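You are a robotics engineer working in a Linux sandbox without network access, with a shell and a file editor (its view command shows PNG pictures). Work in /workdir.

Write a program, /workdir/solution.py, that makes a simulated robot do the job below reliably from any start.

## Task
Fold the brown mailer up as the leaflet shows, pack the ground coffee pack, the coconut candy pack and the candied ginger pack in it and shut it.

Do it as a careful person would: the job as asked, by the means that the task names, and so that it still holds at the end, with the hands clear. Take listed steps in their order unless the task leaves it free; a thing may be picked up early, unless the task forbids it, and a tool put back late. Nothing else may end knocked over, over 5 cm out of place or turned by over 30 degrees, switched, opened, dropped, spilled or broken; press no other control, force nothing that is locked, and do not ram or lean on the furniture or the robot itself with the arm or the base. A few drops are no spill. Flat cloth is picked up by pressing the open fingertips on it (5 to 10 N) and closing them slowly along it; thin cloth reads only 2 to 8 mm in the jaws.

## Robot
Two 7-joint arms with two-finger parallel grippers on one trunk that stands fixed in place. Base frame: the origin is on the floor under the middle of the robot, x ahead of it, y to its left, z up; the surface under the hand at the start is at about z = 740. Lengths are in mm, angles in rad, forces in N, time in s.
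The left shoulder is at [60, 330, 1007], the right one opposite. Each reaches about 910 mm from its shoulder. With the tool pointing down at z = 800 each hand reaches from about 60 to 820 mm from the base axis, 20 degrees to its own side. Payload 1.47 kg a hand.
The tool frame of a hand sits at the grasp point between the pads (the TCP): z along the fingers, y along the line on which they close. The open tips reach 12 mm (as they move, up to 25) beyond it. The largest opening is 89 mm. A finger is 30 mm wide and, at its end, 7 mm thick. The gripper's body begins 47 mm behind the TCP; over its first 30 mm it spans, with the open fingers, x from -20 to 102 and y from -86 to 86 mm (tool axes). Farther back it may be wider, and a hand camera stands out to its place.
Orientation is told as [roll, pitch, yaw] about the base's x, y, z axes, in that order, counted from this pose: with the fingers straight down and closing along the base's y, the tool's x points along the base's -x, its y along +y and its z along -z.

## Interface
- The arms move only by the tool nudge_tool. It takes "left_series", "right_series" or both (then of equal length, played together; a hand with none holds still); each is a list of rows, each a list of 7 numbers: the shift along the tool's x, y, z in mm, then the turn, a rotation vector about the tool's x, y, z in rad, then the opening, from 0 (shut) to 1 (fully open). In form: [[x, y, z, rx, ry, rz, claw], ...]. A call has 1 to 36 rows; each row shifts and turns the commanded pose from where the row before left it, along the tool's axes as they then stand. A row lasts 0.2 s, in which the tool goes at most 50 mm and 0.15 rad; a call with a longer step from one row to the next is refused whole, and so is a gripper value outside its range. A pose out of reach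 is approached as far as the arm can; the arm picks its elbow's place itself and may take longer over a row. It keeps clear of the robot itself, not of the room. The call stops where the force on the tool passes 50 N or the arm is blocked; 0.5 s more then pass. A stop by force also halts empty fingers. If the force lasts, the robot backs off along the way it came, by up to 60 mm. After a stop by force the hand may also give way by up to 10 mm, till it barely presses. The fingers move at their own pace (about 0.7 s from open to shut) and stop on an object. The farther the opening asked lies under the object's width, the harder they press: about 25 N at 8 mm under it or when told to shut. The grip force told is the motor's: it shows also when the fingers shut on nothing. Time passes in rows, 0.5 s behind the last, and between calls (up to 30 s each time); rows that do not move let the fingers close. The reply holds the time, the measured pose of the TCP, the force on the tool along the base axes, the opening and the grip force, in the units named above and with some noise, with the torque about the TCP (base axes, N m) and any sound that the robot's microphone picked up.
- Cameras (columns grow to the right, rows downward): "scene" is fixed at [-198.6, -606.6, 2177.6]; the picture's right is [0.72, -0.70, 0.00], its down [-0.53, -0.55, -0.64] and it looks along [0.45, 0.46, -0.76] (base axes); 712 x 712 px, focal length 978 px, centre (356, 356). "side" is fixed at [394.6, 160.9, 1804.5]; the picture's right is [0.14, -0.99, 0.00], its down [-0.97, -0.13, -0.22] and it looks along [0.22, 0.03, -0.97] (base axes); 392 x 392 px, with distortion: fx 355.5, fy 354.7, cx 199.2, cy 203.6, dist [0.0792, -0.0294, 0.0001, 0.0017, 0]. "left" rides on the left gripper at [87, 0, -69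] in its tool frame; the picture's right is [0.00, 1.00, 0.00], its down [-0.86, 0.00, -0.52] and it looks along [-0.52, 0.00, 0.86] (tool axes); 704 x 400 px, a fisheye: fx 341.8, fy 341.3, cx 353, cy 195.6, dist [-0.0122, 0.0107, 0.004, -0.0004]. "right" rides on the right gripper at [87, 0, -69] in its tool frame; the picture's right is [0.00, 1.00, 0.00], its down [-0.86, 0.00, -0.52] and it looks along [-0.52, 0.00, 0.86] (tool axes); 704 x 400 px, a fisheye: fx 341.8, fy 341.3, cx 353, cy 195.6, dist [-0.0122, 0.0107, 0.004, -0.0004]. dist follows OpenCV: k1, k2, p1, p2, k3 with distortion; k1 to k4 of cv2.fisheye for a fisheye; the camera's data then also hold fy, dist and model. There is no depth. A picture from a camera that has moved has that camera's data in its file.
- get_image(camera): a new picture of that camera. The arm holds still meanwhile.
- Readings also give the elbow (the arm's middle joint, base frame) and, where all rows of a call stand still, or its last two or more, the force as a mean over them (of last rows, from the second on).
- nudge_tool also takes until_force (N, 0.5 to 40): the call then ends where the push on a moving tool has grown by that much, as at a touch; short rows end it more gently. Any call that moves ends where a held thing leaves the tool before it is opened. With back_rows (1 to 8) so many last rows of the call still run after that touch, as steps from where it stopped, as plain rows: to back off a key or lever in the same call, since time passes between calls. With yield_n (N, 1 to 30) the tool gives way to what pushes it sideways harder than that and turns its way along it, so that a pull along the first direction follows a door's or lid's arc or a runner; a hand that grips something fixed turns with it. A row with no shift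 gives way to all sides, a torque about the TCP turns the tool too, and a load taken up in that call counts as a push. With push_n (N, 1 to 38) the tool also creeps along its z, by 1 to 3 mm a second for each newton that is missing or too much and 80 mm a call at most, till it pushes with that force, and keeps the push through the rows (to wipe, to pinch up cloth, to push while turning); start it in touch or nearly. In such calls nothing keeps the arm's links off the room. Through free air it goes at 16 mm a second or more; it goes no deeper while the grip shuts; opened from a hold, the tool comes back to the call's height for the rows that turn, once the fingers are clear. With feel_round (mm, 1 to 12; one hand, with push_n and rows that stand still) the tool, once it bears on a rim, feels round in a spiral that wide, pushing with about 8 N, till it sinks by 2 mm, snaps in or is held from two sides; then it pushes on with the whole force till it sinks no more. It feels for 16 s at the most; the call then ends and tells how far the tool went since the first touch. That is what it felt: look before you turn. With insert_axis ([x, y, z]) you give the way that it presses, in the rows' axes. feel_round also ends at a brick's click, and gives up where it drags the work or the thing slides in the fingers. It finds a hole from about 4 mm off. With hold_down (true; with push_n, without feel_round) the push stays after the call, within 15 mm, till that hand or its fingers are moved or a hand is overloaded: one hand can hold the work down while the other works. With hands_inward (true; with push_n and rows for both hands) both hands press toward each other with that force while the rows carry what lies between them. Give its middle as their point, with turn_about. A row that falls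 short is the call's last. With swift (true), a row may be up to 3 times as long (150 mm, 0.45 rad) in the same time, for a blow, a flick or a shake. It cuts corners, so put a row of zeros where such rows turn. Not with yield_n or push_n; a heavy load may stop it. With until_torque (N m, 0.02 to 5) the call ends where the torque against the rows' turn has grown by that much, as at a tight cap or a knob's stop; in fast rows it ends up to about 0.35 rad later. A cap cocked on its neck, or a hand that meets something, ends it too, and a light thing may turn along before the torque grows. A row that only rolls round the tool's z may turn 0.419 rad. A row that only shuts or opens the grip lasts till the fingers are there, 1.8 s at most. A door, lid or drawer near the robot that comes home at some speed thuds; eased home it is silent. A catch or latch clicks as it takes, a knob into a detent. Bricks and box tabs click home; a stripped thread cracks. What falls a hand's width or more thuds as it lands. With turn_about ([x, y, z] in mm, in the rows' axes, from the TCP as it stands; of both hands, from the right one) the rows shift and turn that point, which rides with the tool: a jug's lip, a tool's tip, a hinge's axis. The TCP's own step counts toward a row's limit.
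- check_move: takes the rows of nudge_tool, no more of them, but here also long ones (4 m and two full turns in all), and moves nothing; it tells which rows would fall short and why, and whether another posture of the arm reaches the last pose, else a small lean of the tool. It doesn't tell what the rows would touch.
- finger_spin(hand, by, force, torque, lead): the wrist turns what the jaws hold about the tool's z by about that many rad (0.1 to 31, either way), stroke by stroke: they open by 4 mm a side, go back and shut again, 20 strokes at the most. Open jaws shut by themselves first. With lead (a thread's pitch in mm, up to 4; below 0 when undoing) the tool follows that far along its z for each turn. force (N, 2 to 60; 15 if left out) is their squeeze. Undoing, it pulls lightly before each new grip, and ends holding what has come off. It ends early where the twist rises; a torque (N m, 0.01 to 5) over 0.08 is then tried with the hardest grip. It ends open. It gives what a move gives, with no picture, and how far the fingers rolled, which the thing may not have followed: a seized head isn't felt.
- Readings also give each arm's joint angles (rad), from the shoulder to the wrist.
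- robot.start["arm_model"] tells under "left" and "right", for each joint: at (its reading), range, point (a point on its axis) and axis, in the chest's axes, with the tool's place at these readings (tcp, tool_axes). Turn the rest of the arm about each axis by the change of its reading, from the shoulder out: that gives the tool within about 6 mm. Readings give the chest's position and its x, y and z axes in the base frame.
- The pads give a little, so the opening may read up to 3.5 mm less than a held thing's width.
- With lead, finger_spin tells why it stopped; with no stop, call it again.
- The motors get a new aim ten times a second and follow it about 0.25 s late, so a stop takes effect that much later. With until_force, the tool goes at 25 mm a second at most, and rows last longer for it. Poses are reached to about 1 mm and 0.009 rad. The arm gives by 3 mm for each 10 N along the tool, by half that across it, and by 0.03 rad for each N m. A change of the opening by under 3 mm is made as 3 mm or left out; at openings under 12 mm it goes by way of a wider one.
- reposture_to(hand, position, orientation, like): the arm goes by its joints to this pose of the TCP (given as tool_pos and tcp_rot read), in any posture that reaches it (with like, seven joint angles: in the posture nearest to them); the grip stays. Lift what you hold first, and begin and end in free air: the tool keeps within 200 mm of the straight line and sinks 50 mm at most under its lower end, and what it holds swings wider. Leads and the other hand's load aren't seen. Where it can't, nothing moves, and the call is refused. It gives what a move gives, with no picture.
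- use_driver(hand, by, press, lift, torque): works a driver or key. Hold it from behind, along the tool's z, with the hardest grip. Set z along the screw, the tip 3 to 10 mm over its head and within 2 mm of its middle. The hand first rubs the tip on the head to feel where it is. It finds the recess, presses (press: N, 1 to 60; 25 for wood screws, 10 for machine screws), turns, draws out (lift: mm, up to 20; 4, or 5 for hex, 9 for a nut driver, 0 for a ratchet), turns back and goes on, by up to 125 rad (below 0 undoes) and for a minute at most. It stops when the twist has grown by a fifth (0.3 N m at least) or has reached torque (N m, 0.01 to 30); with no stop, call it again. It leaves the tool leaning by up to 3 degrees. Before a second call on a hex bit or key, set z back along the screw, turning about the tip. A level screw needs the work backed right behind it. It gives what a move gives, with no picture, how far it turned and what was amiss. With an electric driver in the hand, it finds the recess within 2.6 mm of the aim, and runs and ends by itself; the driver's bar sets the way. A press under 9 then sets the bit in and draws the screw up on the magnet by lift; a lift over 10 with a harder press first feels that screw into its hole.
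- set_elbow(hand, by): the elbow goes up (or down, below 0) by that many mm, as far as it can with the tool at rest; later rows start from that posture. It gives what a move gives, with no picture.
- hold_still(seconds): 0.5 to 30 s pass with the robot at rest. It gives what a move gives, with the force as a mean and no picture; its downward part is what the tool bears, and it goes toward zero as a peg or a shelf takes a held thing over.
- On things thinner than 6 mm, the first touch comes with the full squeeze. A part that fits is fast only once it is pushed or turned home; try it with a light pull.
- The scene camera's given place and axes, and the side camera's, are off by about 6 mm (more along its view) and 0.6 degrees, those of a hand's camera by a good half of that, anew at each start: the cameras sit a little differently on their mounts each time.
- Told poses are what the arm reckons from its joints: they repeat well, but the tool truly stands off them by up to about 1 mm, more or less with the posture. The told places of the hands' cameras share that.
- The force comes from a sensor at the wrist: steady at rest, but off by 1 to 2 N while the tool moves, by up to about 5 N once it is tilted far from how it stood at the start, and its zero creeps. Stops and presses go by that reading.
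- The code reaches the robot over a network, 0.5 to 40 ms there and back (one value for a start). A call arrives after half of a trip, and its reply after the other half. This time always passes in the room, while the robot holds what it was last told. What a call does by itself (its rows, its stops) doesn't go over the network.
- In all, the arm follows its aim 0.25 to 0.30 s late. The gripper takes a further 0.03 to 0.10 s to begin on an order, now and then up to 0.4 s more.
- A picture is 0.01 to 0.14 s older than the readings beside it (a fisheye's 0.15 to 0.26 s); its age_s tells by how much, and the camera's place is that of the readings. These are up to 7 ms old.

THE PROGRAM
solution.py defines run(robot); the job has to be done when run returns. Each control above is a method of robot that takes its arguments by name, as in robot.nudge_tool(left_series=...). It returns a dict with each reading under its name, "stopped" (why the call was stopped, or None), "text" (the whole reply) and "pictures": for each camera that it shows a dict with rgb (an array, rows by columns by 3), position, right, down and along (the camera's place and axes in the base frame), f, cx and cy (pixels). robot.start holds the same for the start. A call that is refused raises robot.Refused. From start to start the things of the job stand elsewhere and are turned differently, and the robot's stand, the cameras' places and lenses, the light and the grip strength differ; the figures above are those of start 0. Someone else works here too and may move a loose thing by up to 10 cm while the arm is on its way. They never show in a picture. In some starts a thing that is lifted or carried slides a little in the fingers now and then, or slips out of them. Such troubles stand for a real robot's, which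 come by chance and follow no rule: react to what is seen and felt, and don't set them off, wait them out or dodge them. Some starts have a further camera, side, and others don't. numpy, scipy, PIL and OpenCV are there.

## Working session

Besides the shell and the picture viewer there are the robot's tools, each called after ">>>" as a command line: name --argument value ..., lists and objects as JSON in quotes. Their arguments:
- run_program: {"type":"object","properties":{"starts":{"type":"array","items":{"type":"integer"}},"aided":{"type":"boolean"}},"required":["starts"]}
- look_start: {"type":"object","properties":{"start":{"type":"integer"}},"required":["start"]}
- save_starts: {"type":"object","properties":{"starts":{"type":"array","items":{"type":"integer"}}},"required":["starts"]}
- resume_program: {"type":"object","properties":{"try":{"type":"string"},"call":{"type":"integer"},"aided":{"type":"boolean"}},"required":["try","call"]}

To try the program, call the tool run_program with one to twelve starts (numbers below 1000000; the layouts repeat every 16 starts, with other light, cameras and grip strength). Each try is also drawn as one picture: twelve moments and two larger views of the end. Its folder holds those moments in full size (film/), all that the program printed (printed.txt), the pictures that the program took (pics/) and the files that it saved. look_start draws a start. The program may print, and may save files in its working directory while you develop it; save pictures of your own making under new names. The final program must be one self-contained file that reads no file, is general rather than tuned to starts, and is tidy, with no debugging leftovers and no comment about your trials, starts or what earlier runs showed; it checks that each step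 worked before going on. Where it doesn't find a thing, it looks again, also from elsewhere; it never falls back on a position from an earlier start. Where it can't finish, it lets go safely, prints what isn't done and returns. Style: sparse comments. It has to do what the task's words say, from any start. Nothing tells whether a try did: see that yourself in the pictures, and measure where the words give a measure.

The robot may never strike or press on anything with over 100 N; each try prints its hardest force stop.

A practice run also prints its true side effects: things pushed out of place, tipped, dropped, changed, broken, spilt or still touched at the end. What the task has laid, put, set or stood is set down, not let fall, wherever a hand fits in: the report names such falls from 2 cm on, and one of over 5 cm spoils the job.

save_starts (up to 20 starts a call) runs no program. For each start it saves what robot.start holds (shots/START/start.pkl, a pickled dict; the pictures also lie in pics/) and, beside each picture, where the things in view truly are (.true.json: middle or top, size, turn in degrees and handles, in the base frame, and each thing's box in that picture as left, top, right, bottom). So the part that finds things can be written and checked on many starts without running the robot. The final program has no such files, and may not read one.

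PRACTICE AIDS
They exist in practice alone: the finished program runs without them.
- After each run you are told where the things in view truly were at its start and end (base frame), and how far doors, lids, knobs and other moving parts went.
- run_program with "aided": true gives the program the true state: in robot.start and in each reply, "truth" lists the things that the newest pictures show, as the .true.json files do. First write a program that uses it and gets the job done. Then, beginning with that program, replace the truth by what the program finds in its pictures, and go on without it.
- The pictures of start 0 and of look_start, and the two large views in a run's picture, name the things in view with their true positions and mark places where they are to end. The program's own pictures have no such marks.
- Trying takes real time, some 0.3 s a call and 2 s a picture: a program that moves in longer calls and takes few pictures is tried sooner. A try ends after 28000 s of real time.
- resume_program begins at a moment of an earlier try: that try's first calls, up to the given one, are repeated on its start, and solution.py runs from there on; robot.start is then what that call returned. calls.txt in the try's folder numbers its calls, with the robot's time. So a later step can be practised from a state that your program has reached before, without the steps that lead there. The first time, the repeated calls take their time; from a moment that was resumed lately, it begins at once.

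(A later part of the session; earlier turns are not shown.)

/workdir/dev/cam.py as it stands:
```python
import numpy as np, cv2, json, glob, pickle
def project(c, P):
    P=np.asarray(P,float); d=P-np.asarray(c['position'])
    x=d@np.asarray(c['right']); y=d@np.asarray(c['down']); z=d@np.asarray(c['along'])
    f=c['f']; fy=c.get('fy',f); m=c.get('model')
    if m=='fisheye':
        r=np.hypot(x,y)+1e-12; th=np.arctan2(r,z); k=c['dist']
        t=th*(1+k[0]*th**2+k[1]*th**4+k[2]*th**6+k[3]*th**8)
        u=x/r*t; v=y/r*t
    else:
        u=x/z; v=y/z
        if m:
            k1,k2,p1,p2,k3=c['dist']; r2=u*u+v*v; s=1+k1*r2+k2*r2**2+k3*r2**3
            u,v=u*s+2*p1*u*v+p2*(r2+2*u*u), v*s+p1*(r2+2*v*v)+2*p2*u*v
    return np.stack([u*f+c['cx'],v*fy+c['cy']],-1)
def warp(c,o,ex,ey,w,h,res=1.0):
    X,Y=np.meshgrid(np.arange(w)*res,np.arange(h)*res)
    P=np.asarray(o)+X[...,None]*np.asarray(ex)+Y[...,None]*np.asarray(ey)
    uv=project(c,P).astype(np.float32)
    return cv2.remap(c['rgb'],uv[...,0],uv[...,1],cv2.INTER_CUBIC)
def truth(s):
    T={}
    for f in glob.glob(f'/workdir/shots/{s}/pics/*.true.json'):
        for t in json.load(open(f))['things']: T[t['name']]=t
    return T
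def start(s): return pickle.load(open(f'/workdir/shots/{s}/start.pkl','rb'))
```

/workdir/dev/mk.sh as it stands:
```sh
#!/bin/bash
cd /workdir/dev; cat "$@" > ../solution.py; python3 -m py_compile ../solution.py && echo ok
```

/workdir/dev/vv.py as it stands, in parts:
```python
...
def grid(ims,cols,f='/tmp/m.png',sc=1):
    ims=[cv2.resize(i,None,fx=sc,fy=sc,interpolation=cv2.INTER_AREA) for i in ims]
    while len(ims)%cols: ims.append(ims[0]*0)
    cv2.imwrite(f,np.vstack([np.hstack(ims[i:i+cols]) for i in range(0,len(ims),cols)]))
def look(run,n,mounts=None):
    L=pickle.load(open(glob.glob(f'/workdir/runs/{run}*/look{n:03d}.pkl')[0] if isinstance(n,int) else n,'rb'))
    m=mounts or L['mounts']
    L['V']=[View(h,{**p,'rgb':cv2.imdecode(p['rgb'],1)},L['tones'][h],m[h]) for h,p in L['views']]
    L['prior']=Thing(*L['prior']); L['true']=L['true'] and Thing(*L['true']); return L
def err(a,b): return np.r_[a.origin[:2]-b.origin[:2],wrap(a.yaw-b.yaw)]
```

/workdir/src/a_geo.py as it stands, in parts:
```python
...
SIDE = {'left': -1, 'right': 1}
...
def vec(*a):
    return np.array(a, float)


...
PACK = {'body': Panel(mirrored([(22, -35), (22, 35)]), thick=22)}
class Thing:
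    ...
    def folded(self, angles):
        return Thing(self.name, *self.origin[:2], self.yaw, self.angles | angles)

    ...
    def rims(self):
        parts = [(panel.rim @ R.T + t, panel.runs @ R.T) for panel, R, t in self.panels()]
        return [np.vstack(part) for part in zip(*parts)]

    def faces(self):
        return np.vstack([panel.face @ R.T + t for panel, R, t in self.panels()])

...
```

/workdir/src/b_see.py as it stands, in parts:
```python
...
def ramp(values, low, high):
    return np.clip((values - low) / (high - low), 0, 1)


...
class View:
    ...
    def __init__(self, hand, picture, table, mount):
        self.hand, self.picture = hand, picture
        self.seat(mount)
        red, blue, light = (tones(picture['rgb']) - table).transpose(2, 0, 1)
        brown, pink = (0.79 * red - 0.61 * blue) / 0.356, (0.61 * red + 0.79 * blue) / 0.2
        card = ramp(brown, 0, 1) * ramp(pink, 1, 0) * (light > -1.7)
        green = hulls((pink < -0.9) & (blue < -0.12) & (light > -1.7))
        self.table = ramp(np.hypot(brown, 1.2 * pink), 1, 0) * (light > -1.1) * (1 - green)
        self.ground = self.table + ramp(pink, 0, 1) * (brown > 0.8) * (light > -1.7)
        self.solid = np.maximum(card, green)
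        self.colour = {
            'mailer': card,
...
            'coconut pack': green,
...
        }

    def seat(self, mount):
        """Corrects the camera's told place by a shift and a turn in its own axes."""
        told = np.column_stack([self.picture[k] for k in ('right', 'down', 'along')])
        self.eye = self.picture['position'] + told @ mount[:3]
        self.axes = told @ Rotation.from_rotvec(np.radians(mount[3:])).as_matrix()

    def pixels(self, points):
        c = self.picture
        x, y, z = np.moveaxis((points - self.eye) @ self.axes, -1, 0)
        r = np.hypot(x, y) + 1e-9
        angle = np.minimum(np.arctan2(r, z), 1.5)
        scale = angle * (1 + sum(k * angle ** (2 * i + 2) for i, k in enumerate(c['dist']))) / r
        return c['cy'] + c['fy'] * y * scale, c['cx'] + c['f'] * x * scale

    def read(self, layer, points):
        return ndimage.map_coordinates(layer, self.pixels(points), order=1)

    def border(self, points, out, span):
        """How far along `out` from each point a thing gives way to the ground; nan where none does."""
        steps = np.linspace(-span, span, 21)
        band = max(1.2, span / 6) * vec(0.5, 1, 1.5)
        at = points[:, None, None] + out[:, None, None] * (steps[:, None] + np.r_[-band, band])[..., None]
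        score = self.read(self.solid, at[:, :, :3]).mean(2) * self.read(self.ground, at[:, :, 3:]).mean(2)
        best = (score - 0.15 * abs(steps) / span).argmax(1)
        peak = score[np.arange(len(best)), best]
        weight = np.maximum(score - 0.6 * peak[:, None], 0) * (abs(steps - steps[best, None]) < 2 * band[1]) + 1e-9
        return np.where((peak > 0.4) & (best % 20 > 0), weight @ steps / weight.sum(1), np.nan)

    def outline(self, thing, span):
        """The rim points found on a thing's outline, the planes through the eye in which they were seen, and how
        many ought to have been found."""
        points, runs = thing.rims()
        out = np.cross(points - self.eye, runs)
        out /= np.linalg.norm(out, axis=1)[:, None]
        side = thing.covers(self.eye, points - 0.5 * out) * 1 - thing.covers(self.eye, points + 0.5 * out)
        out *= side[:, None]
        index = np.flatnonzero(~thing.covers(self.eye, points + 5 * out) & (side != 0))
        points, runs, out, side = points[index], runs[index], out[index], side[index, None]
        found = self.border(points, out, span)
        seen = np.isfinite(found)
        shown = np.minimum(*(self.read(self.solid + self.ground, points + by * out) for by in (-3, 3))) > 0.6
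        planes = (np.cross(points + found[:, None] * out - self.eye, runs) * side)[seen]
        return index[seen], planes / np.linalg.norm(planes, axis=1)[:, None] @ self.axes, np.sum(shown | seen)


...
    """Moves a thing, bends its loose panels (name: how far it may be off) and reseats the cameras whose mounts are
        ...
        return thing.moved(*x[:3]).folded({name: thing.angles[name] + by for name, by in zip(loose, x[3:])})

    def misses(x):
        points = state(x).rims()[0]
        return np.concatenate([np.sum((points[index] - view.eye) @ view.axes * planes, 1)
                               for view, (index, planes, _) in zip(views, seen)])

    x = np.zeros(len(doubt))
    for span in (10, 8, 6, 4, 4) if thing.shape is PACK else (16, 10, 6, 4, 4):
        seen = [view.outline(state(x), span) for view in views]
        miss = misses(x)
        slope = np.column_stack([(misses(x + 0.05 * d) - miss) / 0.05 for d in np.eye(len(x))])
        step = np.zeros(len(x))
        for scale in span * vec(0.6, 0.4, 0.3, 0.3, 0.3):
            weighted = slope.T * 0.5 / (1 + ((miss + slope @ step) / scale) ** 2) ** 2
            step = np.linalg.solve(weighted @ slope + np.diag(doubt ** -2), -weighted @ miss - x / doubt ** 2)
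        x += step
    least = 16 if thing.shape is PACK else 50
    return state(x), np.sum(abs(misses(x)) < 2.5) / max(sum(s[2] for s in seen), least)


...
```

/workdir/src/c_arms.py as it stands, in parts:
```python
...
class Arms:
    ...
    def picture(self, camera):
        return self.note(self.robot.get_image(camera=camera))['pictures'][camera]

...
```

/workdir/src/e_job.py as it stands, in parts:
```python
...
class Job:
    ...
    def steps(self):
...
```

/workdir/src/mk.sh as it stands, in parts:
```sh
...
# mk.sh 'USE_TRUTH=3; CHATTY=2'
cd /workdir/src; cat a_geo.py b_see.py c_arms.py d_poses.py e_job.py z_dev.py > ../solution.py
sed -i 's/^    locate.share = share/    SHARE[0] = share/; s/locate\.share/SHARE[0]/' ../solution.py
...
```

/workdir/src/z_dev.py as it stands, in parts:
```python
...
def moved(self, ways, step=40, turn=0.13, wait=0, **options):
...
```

View /tmp/m.png

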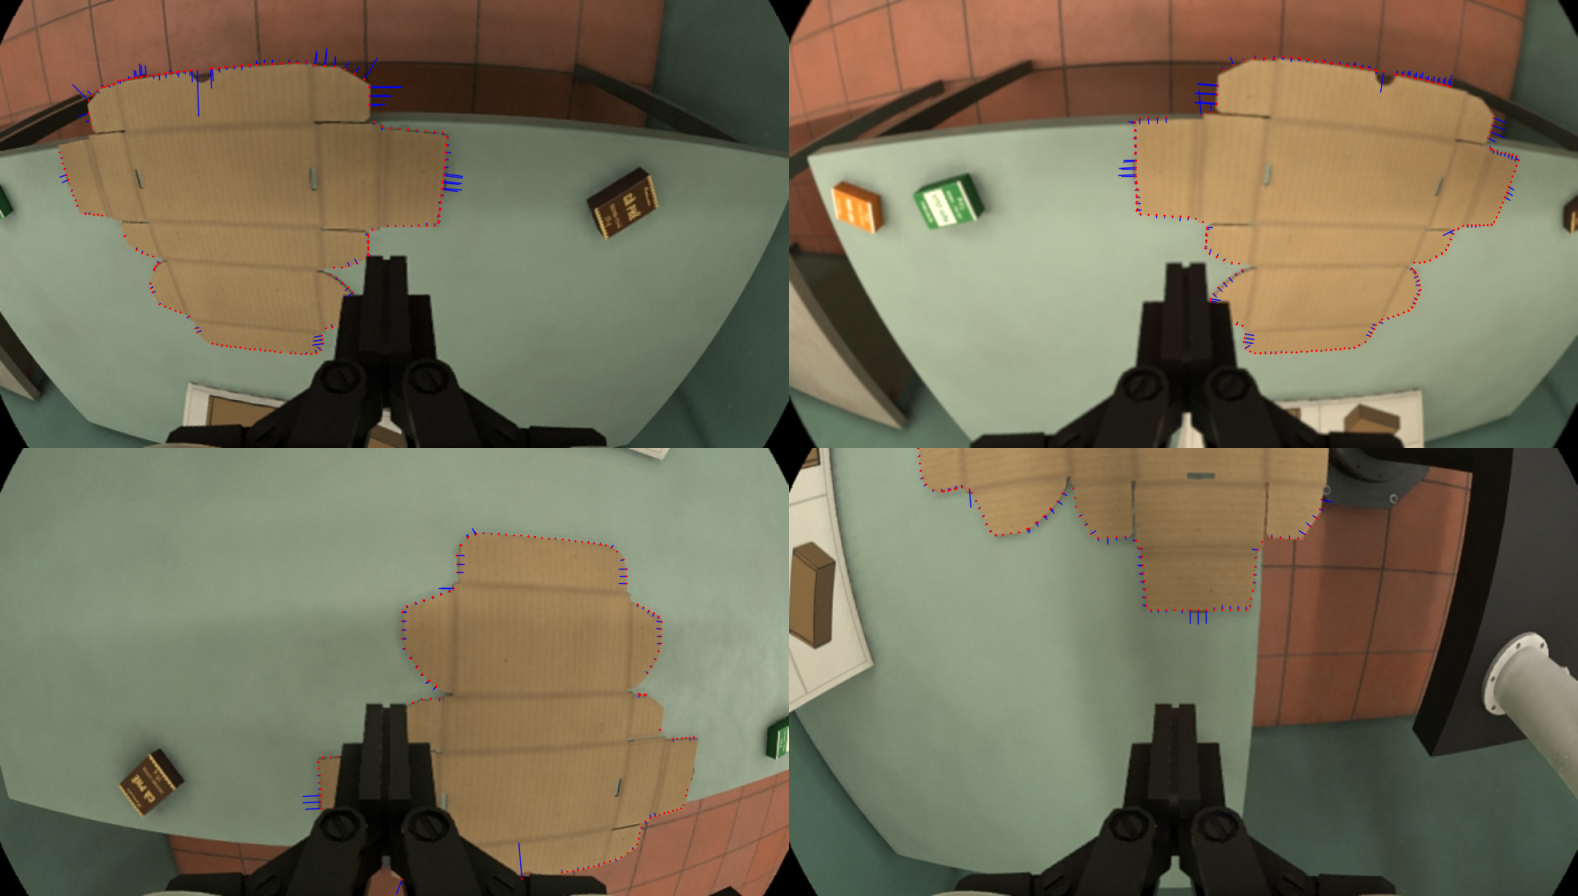

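```bash
cd /workdir/src && python3 - <<'E'
s=open('b_see.py').read()
s=s.replace('''        band = max(1.2, span / 6) * vec(0.5, 1, 1.5)
        at = points[:, None, None] + out[:, None, None] * (steps[:, None] + np.r_[-band, band])[..., None]
''','''        band = max(2, span / 6) * vec(0.5, 1, 1.5)
        at = points[:, None, None] + out[:, None, None] * (steps[:, None] + np.r_[-band, band])[..., None]
''')
s=s.replace('''"""How far along `out` from each point a thing gives way to the ground; nan where none does."""''','''"""At what multiple of `out` from each point a thing gives way to the ground; nan where none does."""''')
s=s.replace('''        out *= side[:, None]
''','''        out *= side[:, None] * np.linalg.norm(points - self.eye, axis=1)[:, None] / self.picture['f']
''')
s=s.replace('''        return np.concatenate([np.sum((points[index] - view.eye) @ view.axes * planes, 1)
                               for view, (index, planes, _) in zip(views, seen)])
''','''        rays = [(points[index] - view.eye) @ view.axes for view, (index, _, _) in zip(views, seen)]
        return np.concatenate([view.picture['f'] * np.sum(ray * planes, 1) / np.linalg.norm(ray, axis=1)
                               for view, ray, (_, planes, _) in zip(views, rays, seen)])
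''')
s=s.replace("abs(misses(x)) < 2.5","abs(misses(x)) < 2")
s=s.replace("self.ground = self.table + ramp(pink, 0, 1) * (brown > 0.8) * (light > -1.7)","self.ground = self.table + ramp(pink, 0, 1) * (brown > 0.8) * (light > -0.8)")
s=s.replace("(10, 8, 6, 4, 4) if thing.shape is PACK else (16, 10, 6, 4, 4)","(16, 10, 6, 4, 4)")
open('b_see.py','w').write(s)
E
cd /workdir; cat > /tmp/t.py <<'E'
import sys; sys.path.insert(0,'/workdir/dev')
from vv import *
# mounts against truth from still flat looks
L=look('047_start7',15); L2=look('047_start7',20)
def resid(v,b,sc=1.4,crop=None):
    idx,pl,_=v.outline(b,8); Pn,R=b.rims(); miss=np.sum((Pn[idx]-v.eye)@v.axes*pl,1)
    im=cv2.resize(v.picture['rgb'][...,::-1].copy(),None,fx=sc,fy=sc)
    for i,mm,p in zip(idx,miss,pl):
        a=np.array(v.pixels(Pn[i]))[::-1]*sc+sc/2-.5; e=np.array(v.pixels(Pn[i]-4*mm*(v.axes@p)))[::-1]*sc
        cv2.line(im,tuple(map(int,a)),tuple(map(int,e)),(255,0,0),1,cv2.LINE_AA); cv2.circle(im,tuple(map(int,a)),1,(0,0,255),-1)
    r,c=np.int32(np.array(v.pixels(b.faces().mean(0)))*sc); im=np.pad(im,((250,250),(300,300),(0,0)))
    return im[r+50:r+450,c+50:c+550]
from scipy import optimize
M={}
for k,h in enumerate(SIDE):
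    pairs=[(L['V'][k],L['true']),(L2['V'][k],L2['true'].folded({'back':55}))]
    m=L2['mounts'][h].copy()
    for it in range(3):
        for v,b in pairs: v.seat(m)
        S=[v.outline(b,8) for v,b in pairs]; P=[b.rims()[0] for v,b in pairs]
        def f(x):
            out=[x[:3]/3,x[3:]/.4]
            for (v,b),(i,pl,_),p in zip(pairs,S,P):
                v.seat(x); r=(p[i]-v.eye)@v.axes; out.append(342*np.sum(r*pl,1)/np.linalg.norm(r,axis=1))
            return np.concatenate(out)
        m=optimize.least_squares(f,m,loss='soft_l1').x
    M[h]=m; print(h,m,L2['mounts'][h])
pickle.dump(M,open('/tmp/M.pkl','wb'))
ims=[]
for n in (24,32,37,48,54,56):
    K=look('047_start7',n,M); b=K['prior'].moved(*err(K['true'],K['prior']))
    ims+=[resid(v,b,2) for v in K['V']]
grid(ims,4,sc=0.8)
for n in range(12,57):
    K=look('047_start7',n,M)
    if K['prior'].name!='mailer': continue
    b,q=fit(K['prior'],K['V'],K['loose']); print(n,len(K['V']),err(b,K['true']),round(q,2),end=' | ')
E
python3 /tmp/t.py
```

```text
left [ 2.72 -0.13 -2.31 -0.58  0.43 -0.06] [ 3.55  0.84 -3.6  -0.42  0.44  0.26]
right [-0.96 -1.57 -2.7  -0.46  0.11  0.22] [-2.02 -0.52 -2.26 -0.24  0.11  0.32]
12 2 [ 0.42 -0.67 -0.37] 0.95 | 13 2 [52.55 57.62 -1.18] 0.06 | 14 2 [1.05 0.27 0.19] 0.89 | 15 2 [-0.03 -0.32  0.02] 0.91 | 16 2 [-4.06 -0.33 -0.93] 0.78 | 17 1 [0.08 0.55 0.15] 0.83 | 18 1 [ 0.35 -0.52  0.02] 0.87 | 19 2 [0.16 0.47 0.  ] 0.74 | 20 2 [0.44 0.25 0.02] 0.8 | 21 1 [ 0.    0.16 -0.23] 0.78 | 22 2 [ 1.42 -0.   -0.06] 0.81 | 23 1 [-1.64 -1.11  0.15] 0.94 | 24 2 [-0.03  0.13 -0.36] 0.97 | 25 1 [1.33 0.29 0.25] 0.95 | 26 2 [0.11 1.05 0.05] 0.95 | 27 1 [-1.18  0.38  0.32] 0.91 | 28 2 [-0.5  -0.13 -0.01] 0.92 | 29 1 [-0.36  0.19  0.07] 0.84 | 30 1 [-1.28  0.14 -0.01] 0.79 | 31 1 [-1.19  0.95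  0.04] 0.91 | 32 2 [-2.34 -1.63  0.13] 0.68 | 33 1 [ 0.46  1.54 -0.31] 0.78 | 34 1 [ 0.11 -0.71 -0.03] 0.74 | 35 1 [-5.43 -1.49 -0.09] 0.74 | 36 1 [3.42 1.83 0.35] 0.92 | 37 2 [ 0.98  0.87 -0.23] 0.83 | 40 1 [-0.65  2.71  0.05] 0.97 | 43 1 [0.01 0.54 0.07] 0.91 | 47 1 [-0.53 -1.47  0.19] 0.92 | 48 2 [ 1.64 -0.05  0.26] 0.7 | 49 1 [1.17 0.14 0.02] 0.95 | 50 2 [-1.28  1.66 -1.02] 0.73 | 51 1 [ 1.38 -1.22  0.11] 0.89 | 52 2 [-4.07  0.59 -1.67] 0.64 | 53 1 [1.1  0.4  0.34] 0.94 | 54 2 [ 0.7   0.57 -0.07] 1.0 | 55 1 [1.28 0.29 0.  ] 0.95 | 56 2 [0.37 1.32 0.12] 1.0 | 
```

View /tmp/m.png

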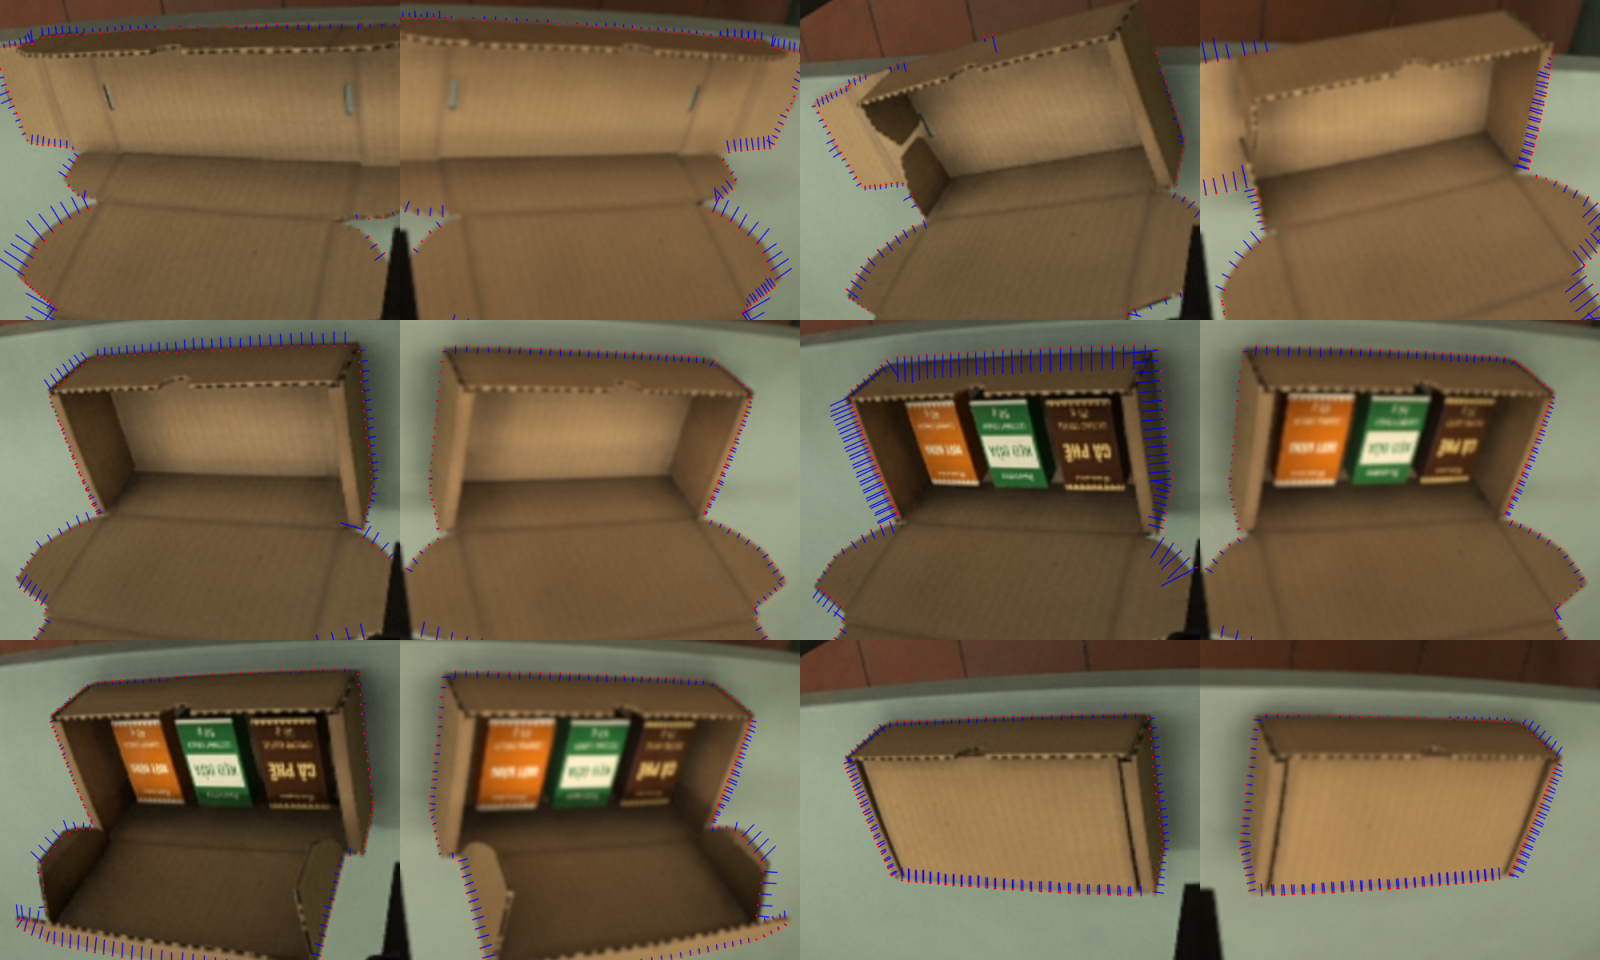

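```bash
cd /workdir; cat src/mk.sh; wc -l src/*; cat src/a_geo.py src/b_see.py
```

```text
#!/bin/bash
# mk.sh 'USE_TRUTH=3; CHATTY=2'
cd /workdir/src; cat a_geo.py b_see.py c_arms.py d_poses.py e_job.py z_dev.py > ../solution.py
sed -i 's/^    locate.share = share/    SHARE[0] = share/; s/locate\.share/SHARE[0]/' ../solution.py
echo "SHARE = [0]; USE_TRUTH = 0; CHATTY = 1; SAVE = True; RESUME = None; UNTIL = None; $1" >> ../solution.py
python3 -m py_compile ../solution.py && echo ok
  165 src/a_geo.py
  162 src/b_see.py
  177 src/c_arms.py
  161 src/d_poses.py
  369 src/e_job.py
    6 src/mk.sh
  122 src/z_dev.py
 1162 total
"""Folds the mailer, packs the three packs into it and shuts it. Lengths are in mm, angles in degrees."""
import itertools
import re

import cv2
import numpy as np
from scipy import ndimage
from scipy.spatial.transform import Rotation

X, Y, Z = np.eye(3)
DOWN = np.diag([-1.0, 1.0, -1.0])
SIDE = {'left': -1, 'right': 1}
OTHER = {'left': 'right', 'right': 'left'}
TABLE = 740.0
JAWS = 88.9
PACKS = ('coffee pack', 'coconut pack', 'ginger pack')


class Trouble(Exception):
    pass


def vec(*a):
    return np.array(a, float)


def unit(v):
    return v / np.linalg.norm(v)


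def sin(angle):
    return np.sin(np.radians(angle))


def cos(angle):
    return np.cos(np.radians(angle))


def wrap(angle):
    return (angle + 180) % 360 - 180


def rot(axis, angle):
    return Rotation.from_rotvec(axis * np.radians(angle)).as_matrix()


def frame(z, x):
    z = unit(z)
    x = unit(x - z * (x @ z))
    return np.column_stack([x, np.cross(z, x), z])


def reach(gap):
    """How far the fingertips stand out beyond the TCP at this opening."""
    return np.sqrt(55 ** 2 - (gap / 2 - 9) ** 2) - 29.95


# ---------------------------------------------------------------- shapes

class Panel:
    """A convex slab, hinged on its parent: its half-spaces, points along its rims and points on its face."""

    def __init__(self, outline, parent=None, hinge=Z, axis=X, thick=3):
        self.parent, self.hinge, self.axis = parent, hinge, axis
        corners = np.array([(*c, 0) for c in outline], float)
        normals, offsets, rim, runs = [Z, -Z], [thick, 0], [], []
        for a, b in zip(corners, np.roll(corners, -1, 0)):
            out = unit(np.cross(b - a, Z))
            normals.append(out * np.sign(out @ (a - corners.mean(0))))
            offsets.append(normals[-1] @ a)
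            n = max(1, int(np.linalg.norm(b - a) / 7))
            rim += [a + (b - a) * (k + 0.5) / n + z * Z for k in range(n) for z in (0, thick)]
            runs += [unit(b - a)] * 2 * n
        self.normals, self.offsets, self.rim, self.runs = map(np.array, (normals, offsets, rim, runs))
        grid = np.mgrid[-207:208:18, -100:250:20, thick:thick + 1].reshape(3, -1).T * vec(1, 1, 1)
        self.face = grid[np.all(grid @ self.normals[2:].T < self.offsets[2:] - 1, 1)]


def mirrored(half):
    return half + [(-u, v) for u, v in half[::-1]]


def blank():
    """The mailer's panels, in its own axes: x along the box, y towards the lid, z up from the table."""
    panels = {
        'base': Panel(mirrored([(103, -52), (103, 52)])),
        'front': Panel(mirrored([(100, -105), (100, -52)]), 'base', vec(0, -52, 1.5), -X),
        'back': Panel(mirrored([(100, 52), (100, 105)]), 'base', vec(0, 52, 1.5)),
        'lid': Panel(mirrored([(92, 105), (92, 204)]), 'back', vec(0, 105, 1.5)),
        'tuck': Panel(mirrored([(89, 204), (89, 234), (82, 246), (68, 252)]), 'lid', vec(0, 204, 1.5)),
    }
    ear = [(100, 54), (145, 54), (148, 57), (148, 88), (124, 101), (100, 103)]
    wing = [(92, 107), (104, 111), (117, 121), (128, 134), (137.5, 152), (137.5, 183), (92, 199)]
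    for side, s in SIDE.items():
        for name, parent, outline in (
                ('front ear', 'front', [(u, -v) for u, v in ear]),
                ('back ear', 'back', ear),
                ('wing', 'lid', wing),
                ('outer', 'base', [(103, -53), (156, -53), (156, 53), (103, 53)]),
                ('top', side + ' outer', [(156, -50), (163, -49), (163, 49), (156, 50)]),
                ('inner', side + ' top', [(163, -48.5), (215, -46), (215, 46), (163, 48.5)])):
            panels[f'{side} {name}'] = Panel([(s * u, v) for u, v in outline], parent,
                                             vec(s * outline[0][0], 0, 1.5), -s * Y)
    return panels


MAILER = blank()
PACK = {'body': Panel(mirrored([(22, -35), (22, 35)]), thick=22)}


class Thing:
    """Where the mailer or a pack lies and how it is folded, and hand poses told in its axes."""

    def __init__(self, name, x, y, yaw, angles=()):
        self.name, self.origin, self.yaw, self.axes = name, vec(x, y, TABLE), yaw, rot(Z, yaw)
        self.shape = PACK if name in PACKS else MAILER
        self.angles = dict.fromkeys(self.shape, 0.0) | dict(angles)

    def moved(self, x, y, yaw):
        return Thing(self.name, self.origin[0] + x, self.origin[1] + y, self.yaw + yaw, self.angles)

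    def folded(self, angles):
        return Thing(self.name, *self.origin[:2], self.yaw, self.angles | angles)

    def panels(self):
        """Each panel with its turn and shift."""
        placed = {None: (None, self.axes, self.origin)}
        for name, panel in self.shape.items():
            _, R, t = placed[panel.parent]
            turn = rot(panel.axis, self.angles[name])
            placed[name] = panel, R @ turn, t + R @ (panel.hinge - turn @ panel.hinge)
        return [placed[name] for name in self.shape]

    def rims(self):
        parts = [(panel.rim @ R.T + t, panel.runs @ R.T) for panel, R, t in self.panels()]
        return [np.vstack(part) for part in zip(*parts)]

    def faces(self):
        return np.vstack([panel.face @ R.T + t for panel, R, t in self.panels()])

    def covers(self, eye, points):
        """Which of the rays from the eye through these points meet it."""
        met = np.zeros(len(points), bool)
        for panel, R, t in self.panels():
            rate = panel.normals @ R.T @ (points - eye).T + 1e-9
            far = (panel.offsets - panel.normals @ R.T @ (eye - t))[:, None] / rate
            met |= np.where(rate < 0, far, 0).max(0) < np.where(rate > 0, far, np.inf).min(0)
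        return met

    def at(self, point):
        return self.origin + self.axes @ point

    def off(self, other):
        """Roughly how far its points lie from those of the other."""
        size = 35 if self.shape is PACK else 100
        return np.linalg.norm(self.origin - other.origin) + size * abs(np.radians(wrap(self.yaw - other.yaw)))

    def tips(self, point, R, gap=0):
        """The pose with the middle between the fingertips at this point."""
        return self.at(point - R[:, 2] * reach(gap)), self.axes @ R, gap

    def touch(self, point, normal, R):
        """The pose with the shut fingers' end against the face that has this outward normal."""
        n = R.T @ normal
        return self.tips(point + normal * (15 * abs(n[0]) + 6 * abs(n[1])), R)


# ---------------------------------------------------------------- seeing

def ramp(values, low, high):
    return np.clip((values - low) / (high - low), 0, 1)


def tones(rgb):
    """Log of red over green, of blue over green, and of green."""
    r, g, b = np.log(cv2.GaussianBlur(rgb.astype(np.float32), (0, 0), 0.7) + 4).transpose(2, 0, 1)
    return np.dstack([r - g, b - g, g])


def table_tone(rgb):
    """The middling tone among the bright greenish pixels."""
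    found = tones(rgb).reshape(-1, 3)
    return np.median(found[(found[:, 0] < 0.03) & (found[:, 2] > np.percentile(found[:, 2], 60))], 0)


def hulls(mask):
    """The mask with its patches made convex, which takes in a pale label."""
    out = np.zeros(mask.shape, np.float32)
    for patch in cv2.findContours(mask.astype(np.uint8), cv2.RETR_EXTERNAL, cv2.CHAIN_APPROX_SIMPLE)[0]:
        if cv2.contourArea(patch) > 20:
            cv2.fillConvexPoly(out, cv2.convexHull(patch), 1)
    return cv2.GaussianBlur(out, (0, 0), 0.7)


class View:
    """A hand camera's picture, sorted by its colours as they differ from the table's."""

    def __init__(self, hand, picture, table, mount):
        self.hand, self.picture = hand, picture
        self.seat(mount)
        red, blue, light = (tones(picture['rgb']) - table).transpose(2, 0, 1)
        brown, pink = (0.79 * red - 0.61 * blue) / 0.356, (0.61 * red + 0.79 * blue) / 0.2
        card = ramp(brown, 0, 1) * ramp(pink, 1, 0) * (light > -1.7)
        green = hulls((pink < -0.9) & (blue < -0.12) & (light > -1.7))
        self.table = ramp(np.hypot(brown, 1.2 * pink), 1, 0) * (light > -1.1) * (1 - green)
        self.ground = self.table + ramp(pink, 0, 1) * (brown > 0.8) * (light > -0.8)
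        self.solid = np.maximum(card, green)
        self.colour = {
            'mailer': card,
            'coffee pack': hulls((card > 0.5) & (brown > 1.25) & (brown < 2.25) & (light < -0.55)),
            'coconut pack': green,
            'ginger pack': hulls((brown > 2) & (light > -0.75)),
        }

    def seat(self, mount):
        """Corrects the camera's told place by a shift and a turn in its own axes."""
        told = np.column_stack([self.picture[k] for k in ('right', 'down', 'along')])
        self.eye = self.picture['position'] + told @ mount[:3]
        self.axes = told @ Rotation.from_rotvec(np.radians(mount[3:])).as_matrix()

    def pixels(self, points):
        c = self.picture
        x, y, z = np.moveaxis((points - self.eye) @ self.axes, -1, 0)
        r = np.hypot(x, y) + 1e-9
        angle = np.minimum(np.arctan2(r, z), 1.5)
        scale = angle * (1 + sum(k * angle ** (2 * i + 2) for i, k in enumerate(c['dist']))) / r
        return c['cy'] + c['fy'] * y * scale, c['cx'] + c['f'] * x * scale

    def read(self, layer, points):
        return ndimage.map_coordinates(layer, self.pixels(points), order=1)

    def border(self, points, out, span):
        """At what multiple of `out` from each point a thing gives way to the ground; nan where none does."""
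        steps = np.linspace(-span, span, 21)
        band = max(2, span / 6) * vec(0.5, 1, 1.5)
        at = points[:, None, None] + out[:, None, None] * (steps[:, None] + np.r_[-band, band])[..., None]
        score = self.read(self.solid, at[:, :, :3]).mean(2) * self.read(self.ground, at[:, :, 3:]).mean(2)
        best = (score - 0.15 * abs(steps) / span).argmax(1)
        peak = score[np.arange(len(best)), best]
        weight = np.maximum(score - 0.6 * peak[:, None], 0) * (abs(steps - steps[best, None]) < 2 * band[1]) + 1e-9
        return np.where((peak > 0.4) & (best % 20 > 0), weight @ steps / weight.sum(1), np.nan)

    def outline(self, thing, span):
        """The rim points found on a thing's outline, the planes through the eye in which they were seen, and how
        many ought to have been found."""
        points, runs = thing.rims()
        out = np.cross(points - self.eye, runs)
        out /= np.linalg.norm(out, axis=1)[:, None]
        side = thing.covers(self.eye, points - 0.5 * out) * 1 - thing.covers(self.eye, points + 0.5 * out)
        out *= side[:, None] * np.linalg.norm(points - self.eye, axis=1)[:, None] / self.picture['f']
        index = np.flatnonzero(~thing.covers(self.eye, points + 5 * out) & (side != 0))
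        points, runs, out, side = points[index], runs[index], out[index], side[index, None]
        found = self.border(points, out, span)
        seen = np.isfinite(found)
        shown = np.minimum(*(self.read(self.solid + self.ground, points + by * out) for by in (-3, 3))) > 0.6
        planes = (np.cross(points + found[:, None] * out - self.eye, runs) * side)[seen]
        return index[seen], planes / np.linalg.norm(planes, axis=1)[:, None] @ self.axes, np.sum(shown | seen)


def fit(thing, views, loose=(), mounts=()):
    """Moves a thing, bends its loose panels (name: how far it may be off) and reseats the cameras whose mounts are
    given, till its outline lies on that in the pictures. Also returns the share of the outline that agrees."""
    loose = dict(loose)
    doubt = vec(40, 40, 20, *loose.values(), *[3, 3, 3, 0.4, 0.4, 0.4] * len(mounts))

    def state(x):
        for hand, mount in zip(mounts, x[3 + len(loose):].reshape(-1, 6)):
            mounts[hand] = mount
        for view in views if mounts else ():
            view.seat(mounts[view.hand])
        return thing.moved(*x[:3]).folded({name: thing.angles[name] + by for name, by in zip(loose, x[3:])})

    def misses(x):
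        points = state(x).rims()[0]
        rays = [(points[index] - view.eye) @ view.axes for view, (index, _, _) in zip(views, seen)]
        return np.concatenate([view.picture['f'] * np.sum(ray * planes, 1) / np.linalg.norm(ray, axis=1)
                               for view, ray, (_, planes, _) in zip(views, rays, seen)])

    x = np.zeros(len(doubt))
    for span in (16, 10, 6, 4, 4):
        seen = [view.outline(state(x), span) for view in views]
        miss = misses(x)
        slope = np.column_stack([(misses(x + 0.05 * d) - miss) / 0.05 for d in np.eye(len(x))])
        step = np.zeros(len(x))
        for scale in span * vec(0.6, 0.4, 0.3, 0.3, 0.3):
            weighted = slope.T * 0.5 / (1 + ((miss + slope @ step) / scale) ** 2) ** 2
            step = np.linalg.solve(weighted @ slope + np.diag(doubt ** -2), -weighted @ miss - x / doubt ** 2)
        x += step
    least = 16 if thing.shape is PACK else 50
    return state(x), np.sum(abs(misses(x)) < 2) / max(sum(s[2] for s in seen), least)


def search(thing, views, x, y, turn):
    """The place, within these spans, where a thing lies best on its colour in the pictures."""
    step = 10 if thing.shape is PACK else 16
    points = thing.faces() - thing.origin
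    shifts = np.mgrid[-x:x + 1:step, -y:y + 1:step, :1].reshape(3, -1).T
    layers = [view.colour[thing.name] - 0.7 * view.ground for view in views]
    best = []
    for yaw in np.arange(-turn, turn + 1, 160 / step):
        at = thing.origin + shifts[:, None] + points @ rot(Z, yaw).T
        score = sum(view.read(layer, at).sum(1) for view, layer in zip(views, layers))
        best.append((score.max(), *shifts[score.argmax(), :2], yaw))
    return thing.moved(*max(best)[1:])


def coloured(thing, views):
    """The share of a thing's face that shows its colour, in the picture that shows most."""
    return max(view.read(view.colour[thing.name], thing.faces()).mean() for view in views)


def locate(thing, views, loose=(), x=120, y=120, turn=40):
    """A thing where it was expected or, failing that, within these spans; None if it isn't seen."""
    fits = [fit(thing, views, loose)]
    if fits[0][1] < 0.75 or coloured(fits[0][0], views) < 0.5:
        near = search(thing, views, x, y, turn)
        fits += [fit(near.moved(0, 0, by), views, loose) for by in range(0, 180, 30 if thing.shape is PACK else 180)]
    found, share = max(fits, key=lambda f: f[1] * (coloured(f[0], views) > 0.5))
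    locate.share = share
    return found if share > 0.25 and coloured(found, views) > 0.5 else None


def table_edge(views):
    """The x at which the table begins, from cameras that are over it."""
    grid = np.moveaxis(np.mgrid[150:750:2, -500:501:20, TABLE:TABLE + 1], 0, -1)
    votes = sum(view.read(2 * view.table + view.solid - 1, grid).sum((1, 2)) for view in views)
    return 151 + 2 * np.argmin(np.cumsum(votes))
```

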